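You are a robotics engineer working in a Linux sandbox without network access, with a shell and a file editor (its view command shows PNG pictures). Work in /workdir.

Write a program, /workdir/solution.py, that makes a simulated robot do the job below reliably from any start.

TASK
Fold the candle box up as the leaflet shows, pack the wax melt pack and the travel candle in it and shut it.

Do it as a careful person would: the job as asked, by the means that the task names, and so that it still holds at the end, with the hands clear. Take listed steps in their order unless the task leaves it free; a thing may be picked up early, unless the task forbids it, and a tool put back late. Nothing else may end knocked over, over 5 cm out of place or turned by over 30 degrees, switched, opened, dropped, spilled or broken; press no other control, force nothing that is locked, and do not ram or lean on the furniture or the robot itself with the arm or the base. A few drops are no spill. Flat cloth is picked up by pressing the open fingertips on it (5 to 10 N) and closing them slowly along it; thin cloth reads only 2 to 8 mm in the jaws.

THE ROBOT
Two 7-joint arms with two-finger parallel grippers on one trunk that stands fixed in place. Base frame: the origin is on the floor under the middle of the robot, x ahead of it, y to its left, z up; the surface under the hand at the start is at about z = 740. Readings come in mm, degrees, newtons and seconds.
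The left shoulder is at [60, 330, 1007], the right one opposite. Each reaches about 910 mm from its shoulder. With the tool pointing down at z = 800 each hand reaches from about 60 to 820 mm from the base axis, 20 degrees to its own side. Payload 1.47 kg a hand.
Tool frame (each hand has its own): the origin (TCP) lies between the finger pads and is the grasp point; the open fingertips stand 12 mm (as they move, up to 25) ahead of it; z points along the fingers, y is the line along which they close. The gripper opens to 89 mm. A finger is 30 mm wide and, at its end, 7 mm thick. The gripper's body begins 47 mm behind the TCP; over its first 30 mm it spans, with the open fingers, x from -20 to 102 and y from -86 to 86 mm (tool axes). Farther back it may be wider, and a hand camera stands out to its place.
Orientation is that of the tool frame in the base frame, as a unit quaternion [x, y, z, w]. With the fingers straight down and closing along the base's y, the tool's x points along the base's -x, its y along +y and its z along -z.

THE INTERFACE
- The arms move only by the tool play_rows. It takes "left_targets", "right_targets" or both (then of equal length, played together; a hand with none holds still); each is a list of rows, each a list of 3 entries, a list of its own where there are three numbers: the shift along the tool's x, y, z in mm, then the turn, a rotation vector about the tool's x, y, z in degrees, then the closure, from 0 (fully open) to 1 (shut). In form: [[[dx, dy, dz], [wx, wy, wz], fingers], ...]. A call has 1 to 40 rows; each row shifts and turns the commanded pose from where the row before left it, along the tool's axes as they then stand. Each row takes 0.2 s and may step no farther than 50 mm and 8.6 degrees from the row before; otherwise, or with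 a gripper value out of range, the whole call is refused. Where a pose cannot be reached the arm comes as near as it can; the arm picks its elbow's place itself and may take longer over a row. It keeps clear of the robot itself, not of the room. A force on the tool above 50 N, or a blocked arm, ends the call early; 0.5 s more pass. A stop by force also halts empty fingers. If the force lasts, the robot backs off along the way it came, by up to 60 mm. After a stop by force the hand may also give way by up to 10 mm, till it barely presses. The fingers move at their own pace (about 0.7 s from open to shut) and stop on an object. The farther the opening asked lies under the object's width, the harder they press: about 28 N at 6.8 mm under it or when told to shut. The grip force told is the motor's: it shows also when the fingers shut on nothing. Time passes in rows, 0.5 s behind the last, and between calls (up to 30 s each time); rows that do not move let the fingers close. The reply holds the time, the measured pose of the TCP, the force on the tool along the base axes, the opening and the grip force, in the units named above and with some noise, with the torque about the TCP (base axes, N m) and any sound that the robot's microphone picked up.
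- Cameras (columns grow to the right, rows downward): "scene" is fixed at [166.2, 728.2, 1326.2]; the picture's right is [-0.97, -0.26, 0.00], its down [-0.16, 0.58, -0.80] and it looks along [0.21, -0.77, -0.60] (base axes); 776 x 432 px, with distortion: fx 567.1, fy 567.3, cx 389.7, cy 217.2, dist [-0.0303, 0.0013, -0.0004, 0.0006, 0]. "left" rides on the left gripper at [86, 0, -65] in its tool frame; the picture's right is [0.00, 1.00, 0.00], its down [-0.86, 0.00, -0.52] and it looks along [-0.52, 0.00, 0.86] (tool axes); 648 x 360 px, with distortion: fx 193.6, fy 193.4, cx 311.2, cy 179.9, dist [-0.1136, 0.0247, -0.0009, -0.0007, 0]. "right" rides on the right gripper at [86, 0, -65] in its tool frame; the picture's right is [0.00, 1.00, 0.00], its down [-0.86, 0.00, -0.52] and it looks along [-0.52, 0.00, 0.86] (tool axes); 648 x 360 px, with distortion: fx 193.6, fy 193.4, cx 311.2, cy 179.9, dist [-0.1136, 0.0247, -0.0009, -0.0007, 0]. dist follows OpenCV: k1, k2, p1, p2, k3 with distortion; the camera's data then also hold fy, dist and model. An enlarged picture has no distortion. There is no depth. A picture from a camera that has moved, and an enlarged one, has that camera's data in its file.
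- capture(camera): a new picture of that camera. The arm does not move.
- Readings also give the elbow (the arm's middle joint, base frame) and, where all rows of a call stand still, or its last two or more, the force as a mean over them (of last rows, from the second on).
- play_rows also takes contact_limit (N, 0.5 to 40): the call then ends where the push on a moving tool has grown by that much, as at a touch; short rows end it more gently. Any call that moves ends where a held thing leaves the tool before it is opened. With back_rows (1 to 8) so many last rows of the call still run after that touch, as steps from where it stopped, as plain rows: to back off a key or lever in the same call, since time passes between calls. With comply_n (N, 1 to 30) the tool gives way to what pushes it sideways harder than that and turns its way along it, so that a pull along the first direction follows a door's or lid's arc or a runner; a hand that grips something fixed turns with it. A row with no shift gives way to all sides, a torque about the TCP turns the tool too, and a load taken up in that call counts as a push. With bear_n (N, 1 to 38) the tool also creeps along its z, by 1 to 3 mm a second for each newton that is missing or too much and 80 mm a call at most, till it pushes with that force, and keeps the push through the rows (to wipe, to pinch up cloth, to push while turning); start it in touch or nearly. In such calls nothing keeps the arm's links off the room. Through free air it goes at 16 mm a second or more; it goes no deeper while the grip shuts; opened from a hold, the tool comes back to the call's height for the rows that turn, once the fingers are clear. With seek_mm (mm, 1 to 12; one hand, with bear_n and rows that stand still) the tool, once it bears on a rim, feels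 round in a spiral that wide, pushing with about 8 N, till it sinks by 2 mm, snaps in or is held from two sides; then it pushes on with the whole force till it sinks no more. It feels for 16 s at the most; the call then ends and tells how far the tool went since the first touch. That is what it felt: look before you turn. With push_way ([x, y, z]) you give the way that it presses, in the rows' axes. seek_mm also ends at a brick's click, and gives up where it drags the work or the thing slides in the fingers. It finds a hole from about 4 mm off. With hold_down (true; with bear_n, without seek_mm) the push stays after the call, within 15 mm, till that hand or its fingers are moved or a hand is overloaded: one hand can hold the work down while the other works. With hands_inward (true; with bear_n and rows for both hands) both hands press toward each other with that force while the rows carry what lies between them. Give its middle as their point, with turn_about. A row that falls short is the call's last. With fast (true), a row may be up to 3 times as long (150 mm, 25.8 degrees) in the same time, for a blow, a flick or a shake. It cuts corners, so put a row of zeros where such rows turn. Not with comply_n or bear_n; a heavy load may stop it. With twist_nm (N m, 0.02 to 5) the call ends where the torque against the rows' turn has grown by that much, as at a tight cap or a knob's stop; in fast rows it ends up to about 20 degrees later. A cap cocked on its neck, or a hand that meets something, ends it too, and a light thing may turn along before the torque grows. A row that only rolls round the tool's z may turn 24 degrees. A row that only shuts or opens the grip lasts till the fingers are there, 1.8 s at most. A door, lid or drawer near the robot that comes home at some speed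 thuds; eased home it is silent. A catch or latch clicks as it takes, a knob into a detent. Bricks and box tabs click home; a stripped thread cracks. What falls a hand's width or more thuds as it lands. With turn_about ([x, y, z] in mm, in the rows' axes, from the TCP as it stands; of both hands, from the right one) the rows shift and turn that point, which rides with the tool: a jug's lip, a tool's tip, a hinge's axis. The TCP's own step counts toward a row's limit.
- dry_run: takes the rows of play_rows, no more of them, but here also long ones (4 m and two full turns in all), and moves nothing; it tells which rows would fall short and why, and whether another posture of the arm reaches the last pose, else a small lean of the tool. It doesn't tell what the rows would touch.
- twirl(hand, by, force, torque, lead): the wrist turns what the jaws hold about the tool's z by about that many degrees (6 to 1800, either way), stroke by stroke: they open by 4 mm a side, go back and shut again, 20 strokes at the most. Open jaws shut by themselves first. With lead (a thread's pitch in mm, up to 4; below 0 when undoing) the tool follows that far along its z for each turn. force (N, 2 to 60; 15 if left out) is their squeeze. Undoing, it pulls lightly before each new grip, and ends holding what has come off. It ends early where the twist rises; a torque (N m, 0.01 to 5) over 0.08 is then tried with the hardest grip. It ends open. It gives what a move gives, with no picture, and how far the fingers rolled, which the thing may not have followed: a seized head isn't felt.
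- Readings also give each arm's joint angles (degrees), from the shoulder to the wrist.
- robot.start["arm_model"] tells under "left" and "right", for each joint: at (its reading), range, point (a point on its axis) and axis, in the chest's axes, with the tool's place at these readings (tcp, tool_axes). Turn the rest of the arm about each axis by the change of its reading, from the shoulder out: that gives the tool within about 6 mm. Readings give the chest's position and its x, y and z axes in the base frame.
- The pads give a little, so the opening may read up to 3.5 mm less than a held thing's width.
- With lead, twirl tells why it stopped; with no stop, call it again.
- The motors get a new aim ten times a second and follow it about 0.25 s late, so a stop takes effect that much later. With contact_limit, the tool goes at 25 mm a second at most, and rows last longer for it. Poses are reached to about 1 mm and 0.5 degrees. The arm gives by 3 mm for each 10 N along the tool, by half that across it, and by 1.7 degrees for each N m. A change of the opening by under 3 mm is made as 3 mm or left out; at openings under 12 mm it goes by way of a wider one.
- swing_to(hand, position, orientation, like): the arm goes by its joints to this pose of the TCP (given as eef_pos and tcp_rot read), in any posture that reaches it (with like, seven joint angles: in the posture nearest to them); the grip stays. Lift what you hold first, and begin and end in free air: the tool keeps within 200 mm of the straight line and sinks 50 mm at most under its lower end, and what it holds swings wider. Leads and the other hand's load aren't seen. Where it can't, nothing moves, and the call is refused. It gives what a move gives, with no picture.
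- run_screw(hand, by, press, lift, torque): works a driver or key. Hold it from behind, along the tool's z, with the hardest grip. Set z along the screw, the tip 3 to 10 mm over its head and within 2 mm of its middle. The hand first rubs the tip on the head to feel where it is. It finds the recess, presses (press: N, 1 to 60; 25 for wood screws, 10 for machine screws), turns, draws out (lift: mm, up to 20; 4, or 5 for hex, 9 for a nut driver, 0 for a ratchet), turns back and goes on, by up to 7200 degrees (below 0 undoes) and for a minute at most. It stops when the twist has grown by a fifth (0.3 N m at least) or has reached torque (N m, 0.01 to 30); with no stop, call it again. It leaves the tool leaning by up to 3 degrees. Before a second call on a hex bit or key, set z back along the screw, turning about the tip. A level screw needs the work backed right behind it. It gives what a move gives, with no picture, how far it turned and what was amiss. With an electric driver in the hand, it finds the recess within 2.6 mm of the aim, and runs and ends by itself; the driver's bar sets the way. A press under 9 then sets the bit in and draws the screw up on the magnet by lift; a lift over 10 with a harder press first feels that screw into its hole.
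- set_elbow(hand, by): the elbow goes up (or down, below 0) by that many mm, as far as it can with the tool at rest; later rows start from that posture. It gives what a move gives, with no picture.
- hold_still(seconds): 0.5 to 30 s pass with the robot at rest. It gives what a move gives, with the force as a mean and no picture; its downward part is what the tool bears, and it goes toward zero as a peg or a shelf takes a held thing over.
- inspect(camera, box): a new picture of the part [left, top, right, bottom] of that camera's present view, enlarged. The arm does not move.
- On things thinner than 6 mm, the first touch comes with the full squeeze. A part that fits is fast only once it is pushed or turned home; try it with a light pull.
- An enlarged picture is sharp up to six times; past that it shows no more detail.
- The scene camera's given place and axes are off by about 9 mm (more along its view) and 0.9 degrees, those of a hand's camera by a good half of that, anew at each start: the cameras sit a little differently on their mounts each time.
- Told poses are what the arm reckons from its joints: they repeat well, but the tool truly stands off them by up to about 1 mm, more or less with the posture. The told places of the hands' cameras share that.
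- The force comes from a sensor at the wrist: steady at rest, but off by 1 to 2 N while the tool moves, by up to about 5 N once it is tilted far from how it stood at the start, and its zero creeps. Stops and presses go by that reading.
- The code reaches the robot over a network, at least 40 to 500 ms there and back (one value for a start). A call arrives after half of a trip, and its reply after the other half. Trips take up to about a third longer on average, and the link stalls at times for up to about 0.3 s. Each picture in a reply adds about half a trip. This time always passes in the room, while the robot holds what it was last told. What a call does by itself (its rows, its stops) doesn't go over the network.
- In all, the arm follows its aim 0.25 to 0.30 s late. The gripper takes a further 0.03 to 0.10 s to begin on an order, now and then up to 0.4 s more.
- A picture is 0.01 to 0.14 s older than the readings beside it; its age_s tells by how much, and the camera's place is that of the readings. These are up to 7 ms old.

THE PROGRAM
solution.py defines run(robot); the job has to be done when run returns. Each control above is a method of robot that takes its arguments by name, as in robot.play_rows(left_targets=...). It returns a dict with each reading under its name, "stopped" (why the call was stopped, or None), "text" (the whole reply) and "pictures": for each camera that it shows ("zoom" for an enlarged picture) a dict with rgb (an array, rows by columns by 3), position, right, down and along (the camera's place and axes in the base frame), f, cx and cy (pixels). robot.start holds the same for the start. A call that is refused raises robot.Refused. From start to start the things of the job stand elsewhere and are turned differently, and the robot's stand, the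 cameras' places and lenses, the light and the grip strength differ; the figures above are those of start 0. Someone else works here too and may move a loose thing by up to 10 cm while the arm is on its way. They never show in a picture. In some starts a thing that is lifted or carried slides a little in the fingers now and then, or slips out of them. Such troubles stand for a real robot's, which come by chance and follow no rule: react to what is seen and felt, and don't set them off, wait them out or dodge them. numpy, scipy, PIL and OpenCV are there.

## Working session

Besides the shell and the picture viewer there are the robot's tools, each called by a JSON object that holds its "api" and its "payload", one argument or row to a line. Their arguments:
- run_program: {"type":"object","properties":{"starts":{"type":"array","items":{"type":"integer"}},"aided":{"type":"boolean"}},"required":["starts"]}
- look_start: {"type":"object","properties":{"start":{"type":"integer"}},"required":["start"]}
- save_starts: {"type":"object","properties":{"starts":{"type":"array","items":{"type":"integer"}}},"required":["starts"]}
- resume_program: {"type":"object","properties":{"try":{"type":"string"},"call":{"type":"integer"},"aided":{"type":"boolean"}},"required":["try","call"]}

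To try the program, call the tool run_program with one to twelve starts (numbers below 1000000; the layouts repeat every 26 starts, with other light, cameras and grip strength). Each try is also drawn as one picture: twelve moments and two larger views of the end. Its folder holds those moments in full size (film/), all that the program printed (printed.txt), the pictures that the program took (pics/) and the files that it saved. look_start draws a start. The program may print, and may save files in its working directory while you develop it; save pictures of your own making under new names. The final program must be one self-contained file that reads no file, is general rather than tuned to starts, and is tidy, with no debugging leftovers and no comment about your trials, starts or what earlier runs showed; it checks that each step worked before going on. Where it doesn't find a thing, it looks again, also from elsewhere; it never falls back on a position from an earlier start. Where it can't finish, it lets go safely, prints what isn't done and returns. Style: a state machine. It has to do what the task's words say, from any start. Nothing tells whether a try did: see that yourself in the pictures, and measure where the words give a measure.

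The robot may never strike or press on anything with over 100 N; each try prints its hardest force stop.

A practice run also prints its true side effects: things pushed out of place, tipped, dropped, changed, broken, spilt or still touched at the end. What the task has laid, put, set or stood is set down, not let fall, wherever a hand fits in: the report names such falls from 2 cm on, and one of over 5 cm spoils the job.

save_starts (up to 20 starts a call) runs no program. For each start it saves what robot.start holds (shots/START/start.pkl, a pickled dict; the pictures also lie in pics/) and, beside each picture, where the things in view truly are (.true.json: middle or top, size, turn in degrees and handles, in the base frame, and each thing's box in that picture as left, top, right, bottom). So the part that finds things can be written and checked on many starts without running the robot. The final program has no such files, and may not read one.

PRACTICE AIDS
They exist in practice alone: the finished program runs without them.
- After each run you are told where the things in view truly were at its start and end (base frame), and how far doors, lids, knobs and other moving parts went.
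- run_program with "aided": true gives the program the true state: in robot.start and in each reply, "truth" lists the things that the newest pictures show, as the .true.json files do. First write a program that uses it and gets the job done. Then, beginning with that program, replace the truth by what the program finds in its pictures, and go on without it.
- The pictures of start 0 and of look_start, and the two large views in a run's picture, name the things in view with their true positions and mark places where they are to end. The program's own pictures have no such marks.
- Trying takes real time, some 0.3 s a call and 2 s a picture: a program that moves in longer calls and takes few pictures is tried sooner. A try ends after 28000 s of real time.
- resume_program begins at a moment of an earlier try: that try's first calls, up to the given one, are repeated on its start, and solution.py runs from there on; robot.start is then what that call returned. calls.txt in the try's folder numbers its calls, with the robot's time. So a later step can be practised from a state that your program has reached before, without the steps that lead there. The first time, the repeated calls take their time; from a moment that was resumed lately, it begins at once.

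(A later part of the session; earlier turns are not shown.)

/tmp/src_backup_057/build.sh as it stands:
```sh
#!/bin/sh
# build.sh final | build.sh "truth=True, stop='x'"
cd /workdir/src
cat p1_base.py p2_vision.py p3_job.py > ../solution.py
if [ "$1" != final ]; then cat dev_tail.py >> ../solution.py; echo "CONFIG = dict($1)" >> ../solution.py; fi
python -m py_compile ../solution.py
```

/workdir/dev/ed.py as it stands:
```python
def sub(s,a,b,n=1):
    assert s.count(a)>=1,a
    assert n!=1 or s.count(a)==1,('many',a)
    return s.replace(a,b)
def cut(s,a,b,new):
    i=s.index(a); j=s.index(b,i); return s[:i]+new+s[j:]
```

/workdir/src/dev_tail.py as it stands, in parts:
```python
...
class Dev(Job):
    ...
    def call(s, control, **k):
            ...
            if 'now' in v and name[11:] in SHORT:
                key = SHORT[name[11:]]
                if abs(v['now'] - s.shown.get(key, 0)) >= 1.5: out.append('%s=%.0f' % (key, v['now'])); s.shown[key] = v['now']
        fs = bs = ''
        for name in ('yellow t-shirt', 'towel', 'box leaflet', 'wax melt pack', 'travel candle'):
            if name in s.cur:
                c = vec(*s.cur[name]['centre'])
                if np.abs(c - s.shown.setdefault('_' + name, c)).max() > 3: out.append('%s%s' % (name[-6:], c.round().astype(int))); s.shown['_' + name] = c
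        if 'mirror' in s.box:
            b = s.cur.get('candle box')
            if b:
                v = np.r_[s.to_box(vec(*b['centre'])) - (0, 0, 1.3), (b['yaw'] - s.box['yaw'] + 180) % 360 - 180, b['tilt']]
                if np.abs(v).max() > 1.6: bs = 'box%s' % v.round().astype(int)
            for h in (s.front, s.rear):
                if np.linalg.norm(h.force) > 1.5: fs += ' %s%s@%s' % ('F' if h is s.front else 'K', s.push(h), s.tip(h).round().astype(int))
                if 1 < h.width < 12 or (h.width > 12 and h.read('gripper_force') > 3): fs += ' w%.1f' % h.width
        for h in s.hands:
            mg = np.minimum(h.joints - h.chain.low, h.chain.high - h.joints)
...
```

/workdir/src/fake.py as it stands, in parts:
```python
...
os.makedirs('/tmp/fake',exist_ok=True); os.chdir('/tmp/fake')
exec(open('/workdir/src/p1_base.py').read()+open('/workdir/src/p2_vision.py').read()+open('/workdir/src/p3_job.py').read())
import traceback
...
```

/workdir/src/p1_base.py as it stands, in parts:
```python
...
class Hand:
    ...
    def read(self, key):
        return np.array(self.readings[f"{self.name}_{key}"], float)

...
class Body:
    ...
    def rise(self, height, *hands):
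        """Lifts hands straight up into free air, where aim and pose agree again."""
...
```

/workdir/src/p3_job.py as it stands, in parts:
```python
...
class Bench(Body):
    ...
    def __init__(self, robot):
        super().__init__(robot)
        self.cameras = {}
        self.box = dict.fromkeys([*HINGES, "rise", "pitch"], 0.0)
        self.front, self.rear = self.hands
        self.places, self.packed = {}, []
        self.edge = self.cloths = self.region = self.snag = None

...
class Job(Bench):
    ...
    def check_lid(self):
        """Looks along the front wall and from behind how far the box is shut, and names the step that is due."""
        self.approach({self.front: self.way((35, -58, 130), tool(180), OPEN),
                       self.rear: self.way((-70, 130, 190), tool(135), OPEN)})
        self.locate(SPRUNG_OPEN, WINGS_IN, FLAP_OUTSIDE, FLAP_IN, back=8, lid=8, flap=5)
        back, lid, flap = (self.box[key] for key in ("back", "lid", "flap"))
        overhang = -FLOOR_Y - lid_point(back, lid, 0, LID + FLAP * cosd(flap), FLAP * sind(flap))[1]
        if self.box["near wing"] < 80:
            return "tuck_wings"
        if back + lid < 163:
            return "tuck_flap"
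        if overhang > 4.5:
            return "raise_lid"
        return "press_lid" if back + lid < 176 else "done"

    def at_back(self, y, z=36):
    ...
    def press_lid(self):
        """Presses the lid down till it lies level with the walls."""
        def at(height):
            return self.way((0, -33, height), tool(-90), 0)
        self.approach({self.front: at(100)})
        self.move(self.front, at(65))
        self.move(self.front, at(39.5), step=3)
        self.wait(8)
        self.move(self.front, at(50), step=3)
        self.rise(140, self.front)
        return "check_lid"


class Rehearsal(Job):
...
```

```bash
cd /workdir; grep -n "" src/p3_job.py | sed -n '327p;337p;372p;425p;428p;493p;530p;532p;537p;544p;593p;792p;794p'; sed -n 1,402p src/p2_vision.py
```

```text
327:        self.move(left, over_cloth(5, 60), contact_limit=6, step=4)
337:            held = slide_blank(self.snag - 115 * line - self.to_base(caught), contact_limit=11, step=5)
372:        self.approach({hand: wall(100, 30), holder: self.way((-70, 110 * end, 130), tool(90 * end, 10, 180), 0)})
425:        self.move(hand, *map(under, np.linspace(12, 133, 28)), step=5)
428:        self.move(hand, hand.shifted(self.along(*25 * ramp)))
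493:        self.approach({front: finger(20, -170, 90, 30, 6.5), rear: wall(100, 30, 5)})
530:        self.approach({rear: self.way((65, -30, 110), pressing, 0)})
532:        self.move(rear, *(self.way((50, FRONT_MIDDLE - 3, z), pressing, 0) for z in (85, 65, 52)))
537:        self.move(rear, rear.shifted(50 * UP), step=12)
544:        self.approach({self.rear: self.way((0, 130, 170), tool(90), OPEN),
593:        self.move(front, *divide(front.aim, wall(0), 6), *(wall(0, angle) for angle in np.linspace(0, tilt, 10)))
792:        self.play({rear: [self.on_lid(91, 89 - opening, 0, min(44, opening + 2)) for opening in openings],
794:        self.play({rear: [self.on_lid(91, 63, -15, 28)], front: [at_wing(26, 80)]}, step=4)


# ---------------------------------------------------------------------------- the things' shapes

HALF = 1.3                      # half the card's thickness; hinges lie this high
FLOOR_X, FLOOR_Y = 69.0, 64.0   # hinge lines round the floor
EAR_Y = 60.7
SIDE, WALL, WALL_TOP = 39.5, 39.0, 7.0
LID_X, LID, FLAP = 64.4, 118.0, 30.0
FRONT_MIDDLE = -60.5            # middle of the doubled front wall

Panel = namedtuple("Panel", "name parent hinge outward outline")


def symmetric(*half):
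    return [*half, *((-x, y) for x, y in reversed(half))]


def box_panels():
    """The flat blank's convex panels, parents first; each folds upward about its hinge."""
    panels = [
        Panel("floor", None, None, None, symmetric((69, -64), (69, 64))),
        Panel("front", "floor", (0, -64), -Y, symmetric((70.5, -103), (70.5, -64))),
        Panel("top", "front", (0, -103), -Y, symmetric((66, -110), (66, -103))),
        Panel("inner", "top", (0, -110), -Y, symmetric((63, -148), (66, -110))),
        Panel("back", "floor", (0, 64), Y, symmetric((70.5, 64), (70.5, 103))),
        Panel("lid", "back", (0, 103), Y, symmetric((64.4, 103), (64.4, 221))),
        Panel("flap", "lid", (0, 221), Y, symmetric((58.5, 221), (58.5, 236), (47.5, 251)))]
    wing = [(0, 6), (5, 8), (12, 12), (19, 20), (26, 30), (31, 40), (31, 98), (0, 109)]
    for side, s in (("near", 1), ("far", -1)):
        def flipped(*points):
            return [(s * x, y) for x, y in points]
        panels += [
            Panel(side, "floor", (s * 69, 0), s * X,
                  flipped((69, -60.7), (108.5, -60.7), (108.5, 60.7), (69, 60.7))),
            Panel(side + " front ear", side, (0, -60.7), -Y,
                  flipped((71.5, -60.7), (71.5, -111), (96.5, -111), (106.5, -92), (106.5, -60.7))),
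            Panel(side + " back ear", side, (0, 60.7), Y,
                  flipped((71.5, 60.7), (71.5, 107), (97.5, 107), (106.5, 89), (106.5, 60.7))),
            Panel(side + " wing", "lid", (s * 64.4, 0), s * X,
                  flipped(*((64.4 + depth, 103 + along) for depth, along in wing))),
            Panel(side + " tab", "inner", None, None,
                  flipped((19.5, -148), (19.5, -151.3), (56, -151.3), (56, -148)))]
    return panels


def prism(outline, height):
    return np.array([(x, y, z) for z in (0, height) for x, y in outline], float)


PANELS = box_panels()
SLABS = [prism(panel.outline, 2 * HALF) for panel in PANELS]
HINGES = [panel.name for panel in PANELS if panel.hinge is not None]


def box_axes(box):
    """The box frame's axes; they are left-handed when the lid lies to the robot's left."""
    return turn(UP, box["yaw"]) * (box["mirror"], 1, 1)


def box_solids(box):
    """The panels' corners in the base frame.

    box holds x, y, yaw, mirror, each hinge's angle, how far the floor has risen about the near
    side's hinge, and its pitch about the blank's front end.
    """
    spin, shift = box_axes(box), vec(box["x"], box["y"], TABLE)
    for pivot, tilt in ((-150 * Y, turn(X, box["pitch"])), (vec(FLOOR_X, 0, HALF), turn(Y, box["rise"]))):
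        spin, shift = spin @ tilt, shift + spin @ (pivot - tilt @ pivot)
    placed, solids = {None: (spin, shift)}, []
    for panel, slab in zip(PANELS, SLABS):
        spin, shift = placed[panel.parent]
        if panel.hinge is not None:
            angle = box[panel.name] + box["rise"] * (panel.name == "near")
            hinge = vec(*panel.hinge, HALF)
            fold = turn((panel.outward[1], -panel.outward[0], 0), angle)
            spin, shift = spin @ fold, shift + spin @ (hinge - fold @ hinge)
        placed[panel.name] = spin, shift
        solids.append(slab @ spin.T + shift)
    return solids


def rings(*sizes):
    """Level circles, each given by its radius and height."""
    return np.array([(radius * cosd(angle), radius * sind(angle), height)
                     for radius, height in sizes for angle in range(0, 360, 20)])


# label: the part of the top that is not of the item's colour; slot: its place in the box frame;
# camera: where the hand's camera points there.
Item = namedtuple("Item", "name colour shape label width slot camera")
WAX = Item("wax melt pack", "mint", prism(symmetric((25, -46), (25, 46)), 24), None, 50, (-24, 5), -90)
CANDLE = Item("travel candle", "copper", rings((25, 0), (27, 23), (25.5, 28)), rings((23, 28)), 54, (33, 5), 180)


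def wall_form(front, top, inner, sides, ears):
    return {"front": front, "top": top, "inner": inner, "near": sides, "far": sides,
            "near front ear": ears, "far front ear": ears}


def lid_form(back, lid, wings, flap):
    return {"back": back, "lid": lid, "near wing": wings, "far wing": wings, "flap": flap}


# How the front wall may be found while it is being folded, and the lid while it is being shut.
WALL_FLAT, WALL_RAISED = wall_form(2, 0, 0, 76, 83), wall_form(48, 5, 5, 76, 83)
WALL_CURLED, WALL_LOCKED = wall_form(52, 34, 69, 76, 83), wall_form(89, 84, 96, 88, 90)
SPRUNG_OPEN, WINGS_IN = lid_form(50, 35, 55, 54), lid_form(90, 70, 86, 54)
FLAP_OUTSIDE, FLAP_IN = lid_form(87, 81, 86, 52), lid_form(87, 89, 86, 89)


# ---------------------------------------------------------------------------- seeing

CANVAS = (820, 440)
CELL = 4.0
PLAN = np.stack(np.meshgrid(np.arange(100, 820, CELL), np.arange(-560, 640, CELL), [TABLE],
                            indexing="ij"), -1)[:, :, 0]


class Camera:
    """A hand camera: its lens, the table's colour in it and how it truly sits on its mount."""

    def __init__(self, picture):
        self.focal, self.centre = picture["f"], (vec(*CANVAS) - 1) / 2
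        lens = np.array([[picture["f"], 0, picture["cx"]],
                         [0, picture.get("fy", picture["f"]), picture["cy"]], [0, 0, 1]])
        ideal = np.array([[self.focal, 0, self.centre[0]], [0, self.focal, self.centre[1]], [0, 0, 1]])
        self.maps = cv2.initUndistortRectifyMap(lens, np.array(picture.get("dist", np.zeros(5))), None,
                                                ideal, CANVAS, cv2.CV_32FC1)
        self.error = np.zeros(6)
        self.white = None


class View:
    """A picture without distortion, its colours told apart relative to the table's."""

    def __init__(self, camera, picture, solids):
        self.camera = camera
        self.position = np.array(picture["position"], float)
        self.axes = np.array([picture[key] for key in ("right", "down", "along")], float)
        raw = np.asarray(picture["rgb"], np.float32)
        rgb = cv2.remap(cv2.GaussianBlur(raw, (0, 0), 0.7), *camera.maps, cv2.INTER_LINEAR)
        inside = cv2.remap(np.ones(raw.shape[:2], np.float32), *camera.maps, cv2.INTER_LINEAR) > 0.99
        in_front = [solid for solid in solids if self.local(solid)[:, 2].min() > 10]
        self.seen = inside & (self.draw(in_front) == 0)
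        if camera.white is None:
            table = self.sample(rgb * self.seen[..., None], PLAN[55:115, 75:225]).reshape(-1, 3)
            pale = table.min(axis=1)
            camera.white = np.median(table[pale >= np.percentile(pale[pale > 0], 60)], axis=0) + 2
        self.rgb = (rgb + 2) / camera.white
        red, self.light, blue = np.log(self.rgb).transpose(2, 0, 1)
        ruddy, warm = red - self.light, self.light - blue
        brown = ruddy > 0.07 - 0.028 * self.light
        self.card = self.seen & brown & (warm < 0.55) & (ruddy < 0.32) & (self.light > -1.9)
        self.bare = self.seen & ~brown & (self.light > -1.3)
        self.cloth = (warm > 0.5) | (ruddy < -0.13)
        green = cv2.GaussianBlur(warm / 2 - ruddy, (0, 0), 1.0)
        off_cloth = cv2.blur(np.float32(self.cloth), (11, 11)) < 0.25
        self.colours = {"mint": (green > 0.035) & off_cloth & (self.light > -1.3),
                        "copper": (ruddy > np.maximum(0.11, 0.85 * warm + 0.02)) & (warm > 0.04) & (self.light > -1.8)}

    def local(self, points):
        local = (points - self.position) @ self.axes.T
        error = self.camera.error
        return local @ cv2.Rodrigues(np.radians(error[3:]))[0].T + error[:3]

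    def project(self, points):
        local = self.local(points)
        return local[..., :2] / np.maximum(local[..., 2:], 10) * self.camera.focal + self.camera.centre

    def sample(self, image, points):
        return self.lookup(image, self.project(points))

    @staticmethod
    def lookup(image, pixels):
        return cv2.remap(image.astype(np.float32, copy=False), pixels.astype(np.float32), None,
                         cv2.INTER_LINEAR)

    def draw(self, solids):
        """The mask that convex solids cover."""
        mask = np.zeros(CANVAS[::-1], np.uint8)
        for solid in solids:
            corners = np.round(np.clip(self.project(solid), -4000, 4000) * 8).astype(np.int32)
            cv2.fillConvexPoly(mask, cv2.convexHull(corners), 1, shift=3)
        return mask

    def outline(self, solids):
        """Points on the solids' common silhouette: two corners, the share between, the normal.

        The normal is the unit of later measures: a pixel long, or a millimetre where that is more.
        """
        rows, first = [], 0
        for solid in solids:
            pixels, depths = self.project(solid), self.local(solid)[:, 2]
            if depths.min() > 15:
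                hull = cv2.convexHull(pixels.astype(np.float32), returnPoints=False).ravel()
                for a, b in zip(hull, np.roll(hull, -1)):
                    edge = pixels[b] - pixels[a]
                    length = np.linalg.norm(edge)
                    count = int(min(length, np.linalg.norm(solid[b] - solid[a])) / 3)
                    for share in (np.arange(count) + 0.5) / max(count, 1):
                        size = max(1, self.camera.focal * ((1 - share) / depths[a] + share / depths[b]))
                        rows.append((first + a, first + b, share, *(size / length * vec(edge[1], -edge[0]))))
            first += len(solid)
        rows = np.array(rows).reshape(-1, 5)
        if len(rows):
            beyond = self.trace(np.vstack(solids), rows) + 2 * rows[:, 3:]
            rows = rows[self.lookup(self.draw(solids), beyond[None])[0] < 0.2]
        return rows

    def trace(self, corners, rows):
        pixels = self.project(corners)
        a, b = pixels[rows[:, 0].astype(int)], pixels[rows[:, 1].astype(int)]
        return a + rows[:, 2:3] * (b - a)

    def edges(self, pixels, normals, span):
        """How far along each normal the card ends (nan if it doesn't), and where that can be told."""
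        reach = np.arange(-span, span + 0.1, 0.5)
        lines = pixels[:, None] + reach[:, None] * normals[:, None]
        card, bare = self.lookup(self.card, lines), self.lookup(self.bare, lines)
        drop = cv2.blur(card[:, :-1] * bare[:, 1:], (3, 1))
        middle = reach[np.argmax(drop * (1 - 0.01 * np.abs(reach[1:])), axis=1)] + 0.25
        close = pixels[:, None] + (middle[:, None] + np.arange(-3, 3.1, 0.5))[..., None] * normals[:, None]
        tint = self.lookup(self.rgb[..., 0] - self.rgb[..., 1], close)
        inner, outer = tint[:, :2].mean(axis=1), tint[:, -2:].mean(axis=1)
        share = np.clip((tint - outer[:, None]) / np.maximum(inner - outer, 1e-3)[:, None], 0, 1)
        offset = middle - 3.25 + 0.5 * share.sum(axis=1)
        clean = ((drop.max(axis=1) > 0.1) & (inner - outer > 0.012)
                 & (self.lookup(self.bare, close[:, -3:]).min(axis=1) > 0.5))
        telling = (card + bare)[:, np.abs(reach) <= 3].min(axis=1) > 0.5
        return np.where(clean, offset, np.nan), telling


def climb(score, guess, steps, rounds):
    """Pattern search over the entries named in steps, halving them after each round."""
    best, top = dict(guess), score(guess)
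    for scale in 0.5 ** np.arange(rounds):
        for _ in range(6):
            before = top
            for key, sign in product(steps, (1, -1)):
                trial = {**best, key: best[key] + sign * scale * steps[key]}
                value = score(trial)
                if value > top:
                    best, top = trial, value
            if top == before:
                break
    return best, top


def find_blank(views):
    """The flat blank's rough x, y and yaw anywhere on the table, and how well it matches."""
    evidence = sum(view.sample(view.card.astype(int) - view.bare, PLAN) for view in views) / len(views)
    evidence = np.pad(evidence, 70).astype(np.float32)
    best = (-np.inf, 0, 0, 0)
    for yaw in range(0, 360, 4):
        shape = np.zeros((141, 141), np.uint8)
        for slab in SLABS:
            corners = (slab @ turn(UP, yaw).T)[:, 1::-1] / CELL + 70
            cv2.fillConvexPoly(shape, cv2.convexHull(np.round(corners * 8).astype(np.int32)), 1, shift=3)
        template = 2.0 * shape - cv2.dilate(shape, np.ones((9, 9), np.uint8))
        match = cv2.matchTemplate(evidence, template.astype(np.float32), cv2.TM_CCORR)
        cell = np.unravel_index(match.argmax(), match.shape)
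        best = max(best, (match[cell] / np.abs(template).sum(), *PLAN[cell][:2], yaw))
    return best


def match_box(views, box, steps):
    """Coarse fit: lays the box over as much card and as little bare table as it can."""
    evidence = [view.card.astype(np.float32) - view.bare for view in views]

    def score(trial):
        solids = box_solids(trial)
        return sum(cv2.mean(image * view.draw(solids))[0] for view, image in zip(views, evidence))
    return climb(score, box, steps, 4)[0]


Fit = namedtuple("Fit", "box agreement doubt")


def fit_box(views, box, spread, cameras=(), spans=(9, 6, 4, 3, 3)):
    """Fine fit of the box's silhouette to the card's edges.

    spread gives the entries that may change, each with its prior deviation. The mounts of the
    cameras named are fitted along with them. The result tells the share of each view's
    silhouette that lies on an edge, and each entry's remaining deviation.
    """
    keys, prior, box = list(spread), box, dict(box)
    deviation = np.r_[[spread[key] for key in keys], np.tile([5, 5, 5, 0.6, 0.6, 0.6], len(cameras))]
    for span in spans:
        solids = box_solids(box)
        corners = np.vstack(solids)
        nudged = [np.vstack(box_solids({**box, key: box[key] + 0.1})) for key in keys]
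        normal_matrix = np.diag(deviation ** -2.0)
        pull = np.concatenate([[prior[key] - box[key] for key in keys],
                               *(-camera.error for camera in cameras)]) / deviation ** 2
        agreement = []
        for view in views:
            rows = view.outline(solids)
            if len(rows) < 10:
                continue
            pixels, normals = view.trace(corners, rows), rows[:, 3:]
            moved = [view.trace(other, rows) for other in nudged]
            for camera, i in product(cameras, range(6)):
                camera.error[i] += 0.1
                moved.append(view.trace(corners, rows))
                camera.error[i] -= 0.1
            slopes = (((np.array(moved) - pixels) * normals).sum(axis=2) / (normals ** 2).sum(axis=1)).T / 0.1
            offsets, telling = view.edges(pixels, normals, span)
            found = np.isfinite(offsets)
            offsets = np.where(found, offsets, 0)
            weights = found / (1 + (offsets / (span / 3.5)) ** 2) ** 2 / 1.5 ** 2
            normal_matrix += slopes.T @ (slopes * weights[:, None])
            pull += slopes.T @ (weights * offsets)
            agreement.append(((found & telling & (np.abs(offsets) < 1.8)).sum(), telling.sum()))
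        covariance = np.linalg.inv(normal_matrix)
        change = covariance @ pull
        for key, value in zip(keys, change):
            box[key] += value
        for camera, value in zip(cameras, change[len(keys):].reshape(-1, 6)):
            camera.error += value
    return Fit(box, np.array(agreement).reshape(-1, 2), dict(zip(keys, np.sqrt(np.diag(covariance)))))


def placed(shape, place):
    return shape @ turn(UP, place["yaw"]).T + (place["x"], place["y"], place["z"])


def find_item(item, views, region, base=TABLE):
    """The item's x, y and yaw within a region of the plan, or None if it isn't to be seen there."""
    masks = [view.colours[item.colour] & view.seen for view in views]
    known = [mask | view.card | (view.seen & (view.light > -1.1)) for view, mask in zip(views, masks)]
    halfway = PLAN + UP * (base - TABLE + item.shape[:, 2].mean())
    plan = sum(view.sample(mask, halfway) for view, mask in zip(views, masks))
    density = (cv2.GaussianBlur(plan, (0, 0), 5) - cv2.GaussianBlur(plan, (0, 0), 12)) * region

    def overlap(place):
        both = either = 0
        solid = placed(item.shape, place)
        for view, coloured, telling in zip(views, masks, known):
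            inner = view.draw([solid]) > 0
            outer = view.draw([1.8 * solid - 0.8 * solid.mean(axis=0)]) > 0
            if item.label is not None:
                inner &= view.draw([placed(item.label, place)]) == 0
            both += np.count_nonzero(inner & coloured)
            either += np.count_nonzero((inner & telling) | (outer & coloured))
        return both / (either + 30)

    if item is CANDLE:
        steps, offsets = {"x": 6, "y": 6}, list(product(range(-27, 28, 9), range(-27, 28, 9), [0]))
    else:
        steps, offsets = {"x": 12, "y": 12, "yaw": 12}, list(product([0], [0], range(0, 180, 20)))
    best, top = None, 0.45
    for _ in range(6):
        cell = np.unravel_index(density.argmax(), density.shape)
        if density[cell] < 0.02:
            break
        cv2.circle(density, (int(cell[1]), int(cell[0])), 15, 0, cv2.FILLED)
        x, y, _ = PLAN[cell]
        seeds = [{"x": x + dx, "y": y + dy, "z": base, "yaw": yaw} for dx, dy, yaw in offsets]
        place, value = climb(overlap, max(seeds, key=overlap), steps, 5)
        corners = placed(item.shape, place)[None]
        if value > top and max(view.sample(view.seen, corners).mean() for view in views) > 0.8:
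            best, top = place, value
    return best


def cloth_plan(views):
    """The cells of the plan that most views show under cloth."""
    votes = sum(view.sample(view.cloth & view.seen, PLAN) for view in views)
    voters = sum(view.sample(view.seen & (view.light > -1.3), PLAN) for view in views)
    return votes > 0.6 * voters + 0.1


def work_area(views, box):
    """The x of the table's front edge, and the y of the cloths on both sides of the blank."""
    middle = np.abs(PLAN[0, :, 1] - box["y"]) < 250
    steps = 0
    for view in views:
        light = view.sample(view.light, PLAN)
        seen = cv2.erode(view.sample(view.seen & ~view.card, PLAN), np.ones((5, 5))) > 0.99
        steps = steps + (np.clip(light[2:] - light[:-2], -0.3, 0.3) * (seen[2:] & seen[:-2]))[:, middle]
    ahead = PLAN[1:-1, 0, 0]
    edge = ahead[np.argmax(steps.sum(axis=1) * (ahead < box["x"]))]
    band = (PLAN[:, 0, 0] > edge + 20) & (PLAN[:, 0, 0] < edge + 220)
    taken = PLAN[0, cloth_plan(views)[band].sum(axis=0) >= 4, 1]
    right = max(taken[taken < box["y"] - 100], default=box["y"] - 320)
    left = min(taken[taken > box["y"] + 100], default=box["y"] + 320)
    return edge, right, left


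def find_snag(views, box):
    """Where to pinch a cloth that lies on the blank's end; None if the blank is free."""
    card = np.zeros(PLAN.shape[:2], np.uint8)
    for solid in box_solids(box):
        cells = np.round((solid - PLAN[0, 0])[:, 1::-1] / CELL).astype(np.int32)
        cv2.fillConvexPoly(card, cv2.convexHull(cells), 1)
    cloth = np.uint8(cloth_plan(views))
    solid = CELL * cv2.distanceTransform(cloth, cv2.DIST_L2, 5) >= 12
    distance = CELL * (cv2.distanceTransform(1 - card, cv2.DIST_L2, 5) - cv2.distanceTransform(card, cv2.DIST_L2, 5))
    if not solid.any() or distance[solid].min() > 18:
        return None
    return PLAN[solid & (distance < distance[solid].min() + 5)].mean(axis=0)
```

```bash
cd /workdir; python - <<'E'
exec(open('/workdir/dev/ed.py').read())
p='/workdir/src/p3_job.py'; s=open(p).read()
s=sub(s,'''        self.places, self.packed = {}, []
''','''        self.places, self.packed, self.lid_pressed = {}, [], False
''')
s=sub(s,'''        return "press_lid" if back + lid < 176 else "done"
''','''        return "done" if self.lid_pressed and back + lid > 173 else "press_lid"
''')
s=sub(s,'''        self.rise(140, self.front)
        return "check_lid"
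''','''        self.rise(140, self.front)
        self.lid_pressed = True
        return "check_lid"
''')
open(p,'w').write(s)
p='/workdir/src/dev_tail.py'; s=open(p).read()
s=sub(s,'''        if 'mirror' in s.box:
            b = s.cur.get('candle box')''','''        tee = s.cur.get('yellow t-shirt')
        if tee and 'own_corners' in tee:
            c = np.array(tee['own_corners'], float); c0 = s.shown.setdefault('_c0', c); d = np.linalg.norm(c - c0, axis=1)
            if np.abs(d - s.shown.setdefault('_cd', d)).max() > 5: out.append('tee%s' % d.round().astype(int)); s.shown['_cd'] = d
        if 'mirror' in s.box:
            b = s.cur.get('candle box')''')
open(p,'w').write(s)
E
sh src/build.sh "truth=False, tries=2, stop='fold_far_side'" && echo ok
```

```text
ok
```

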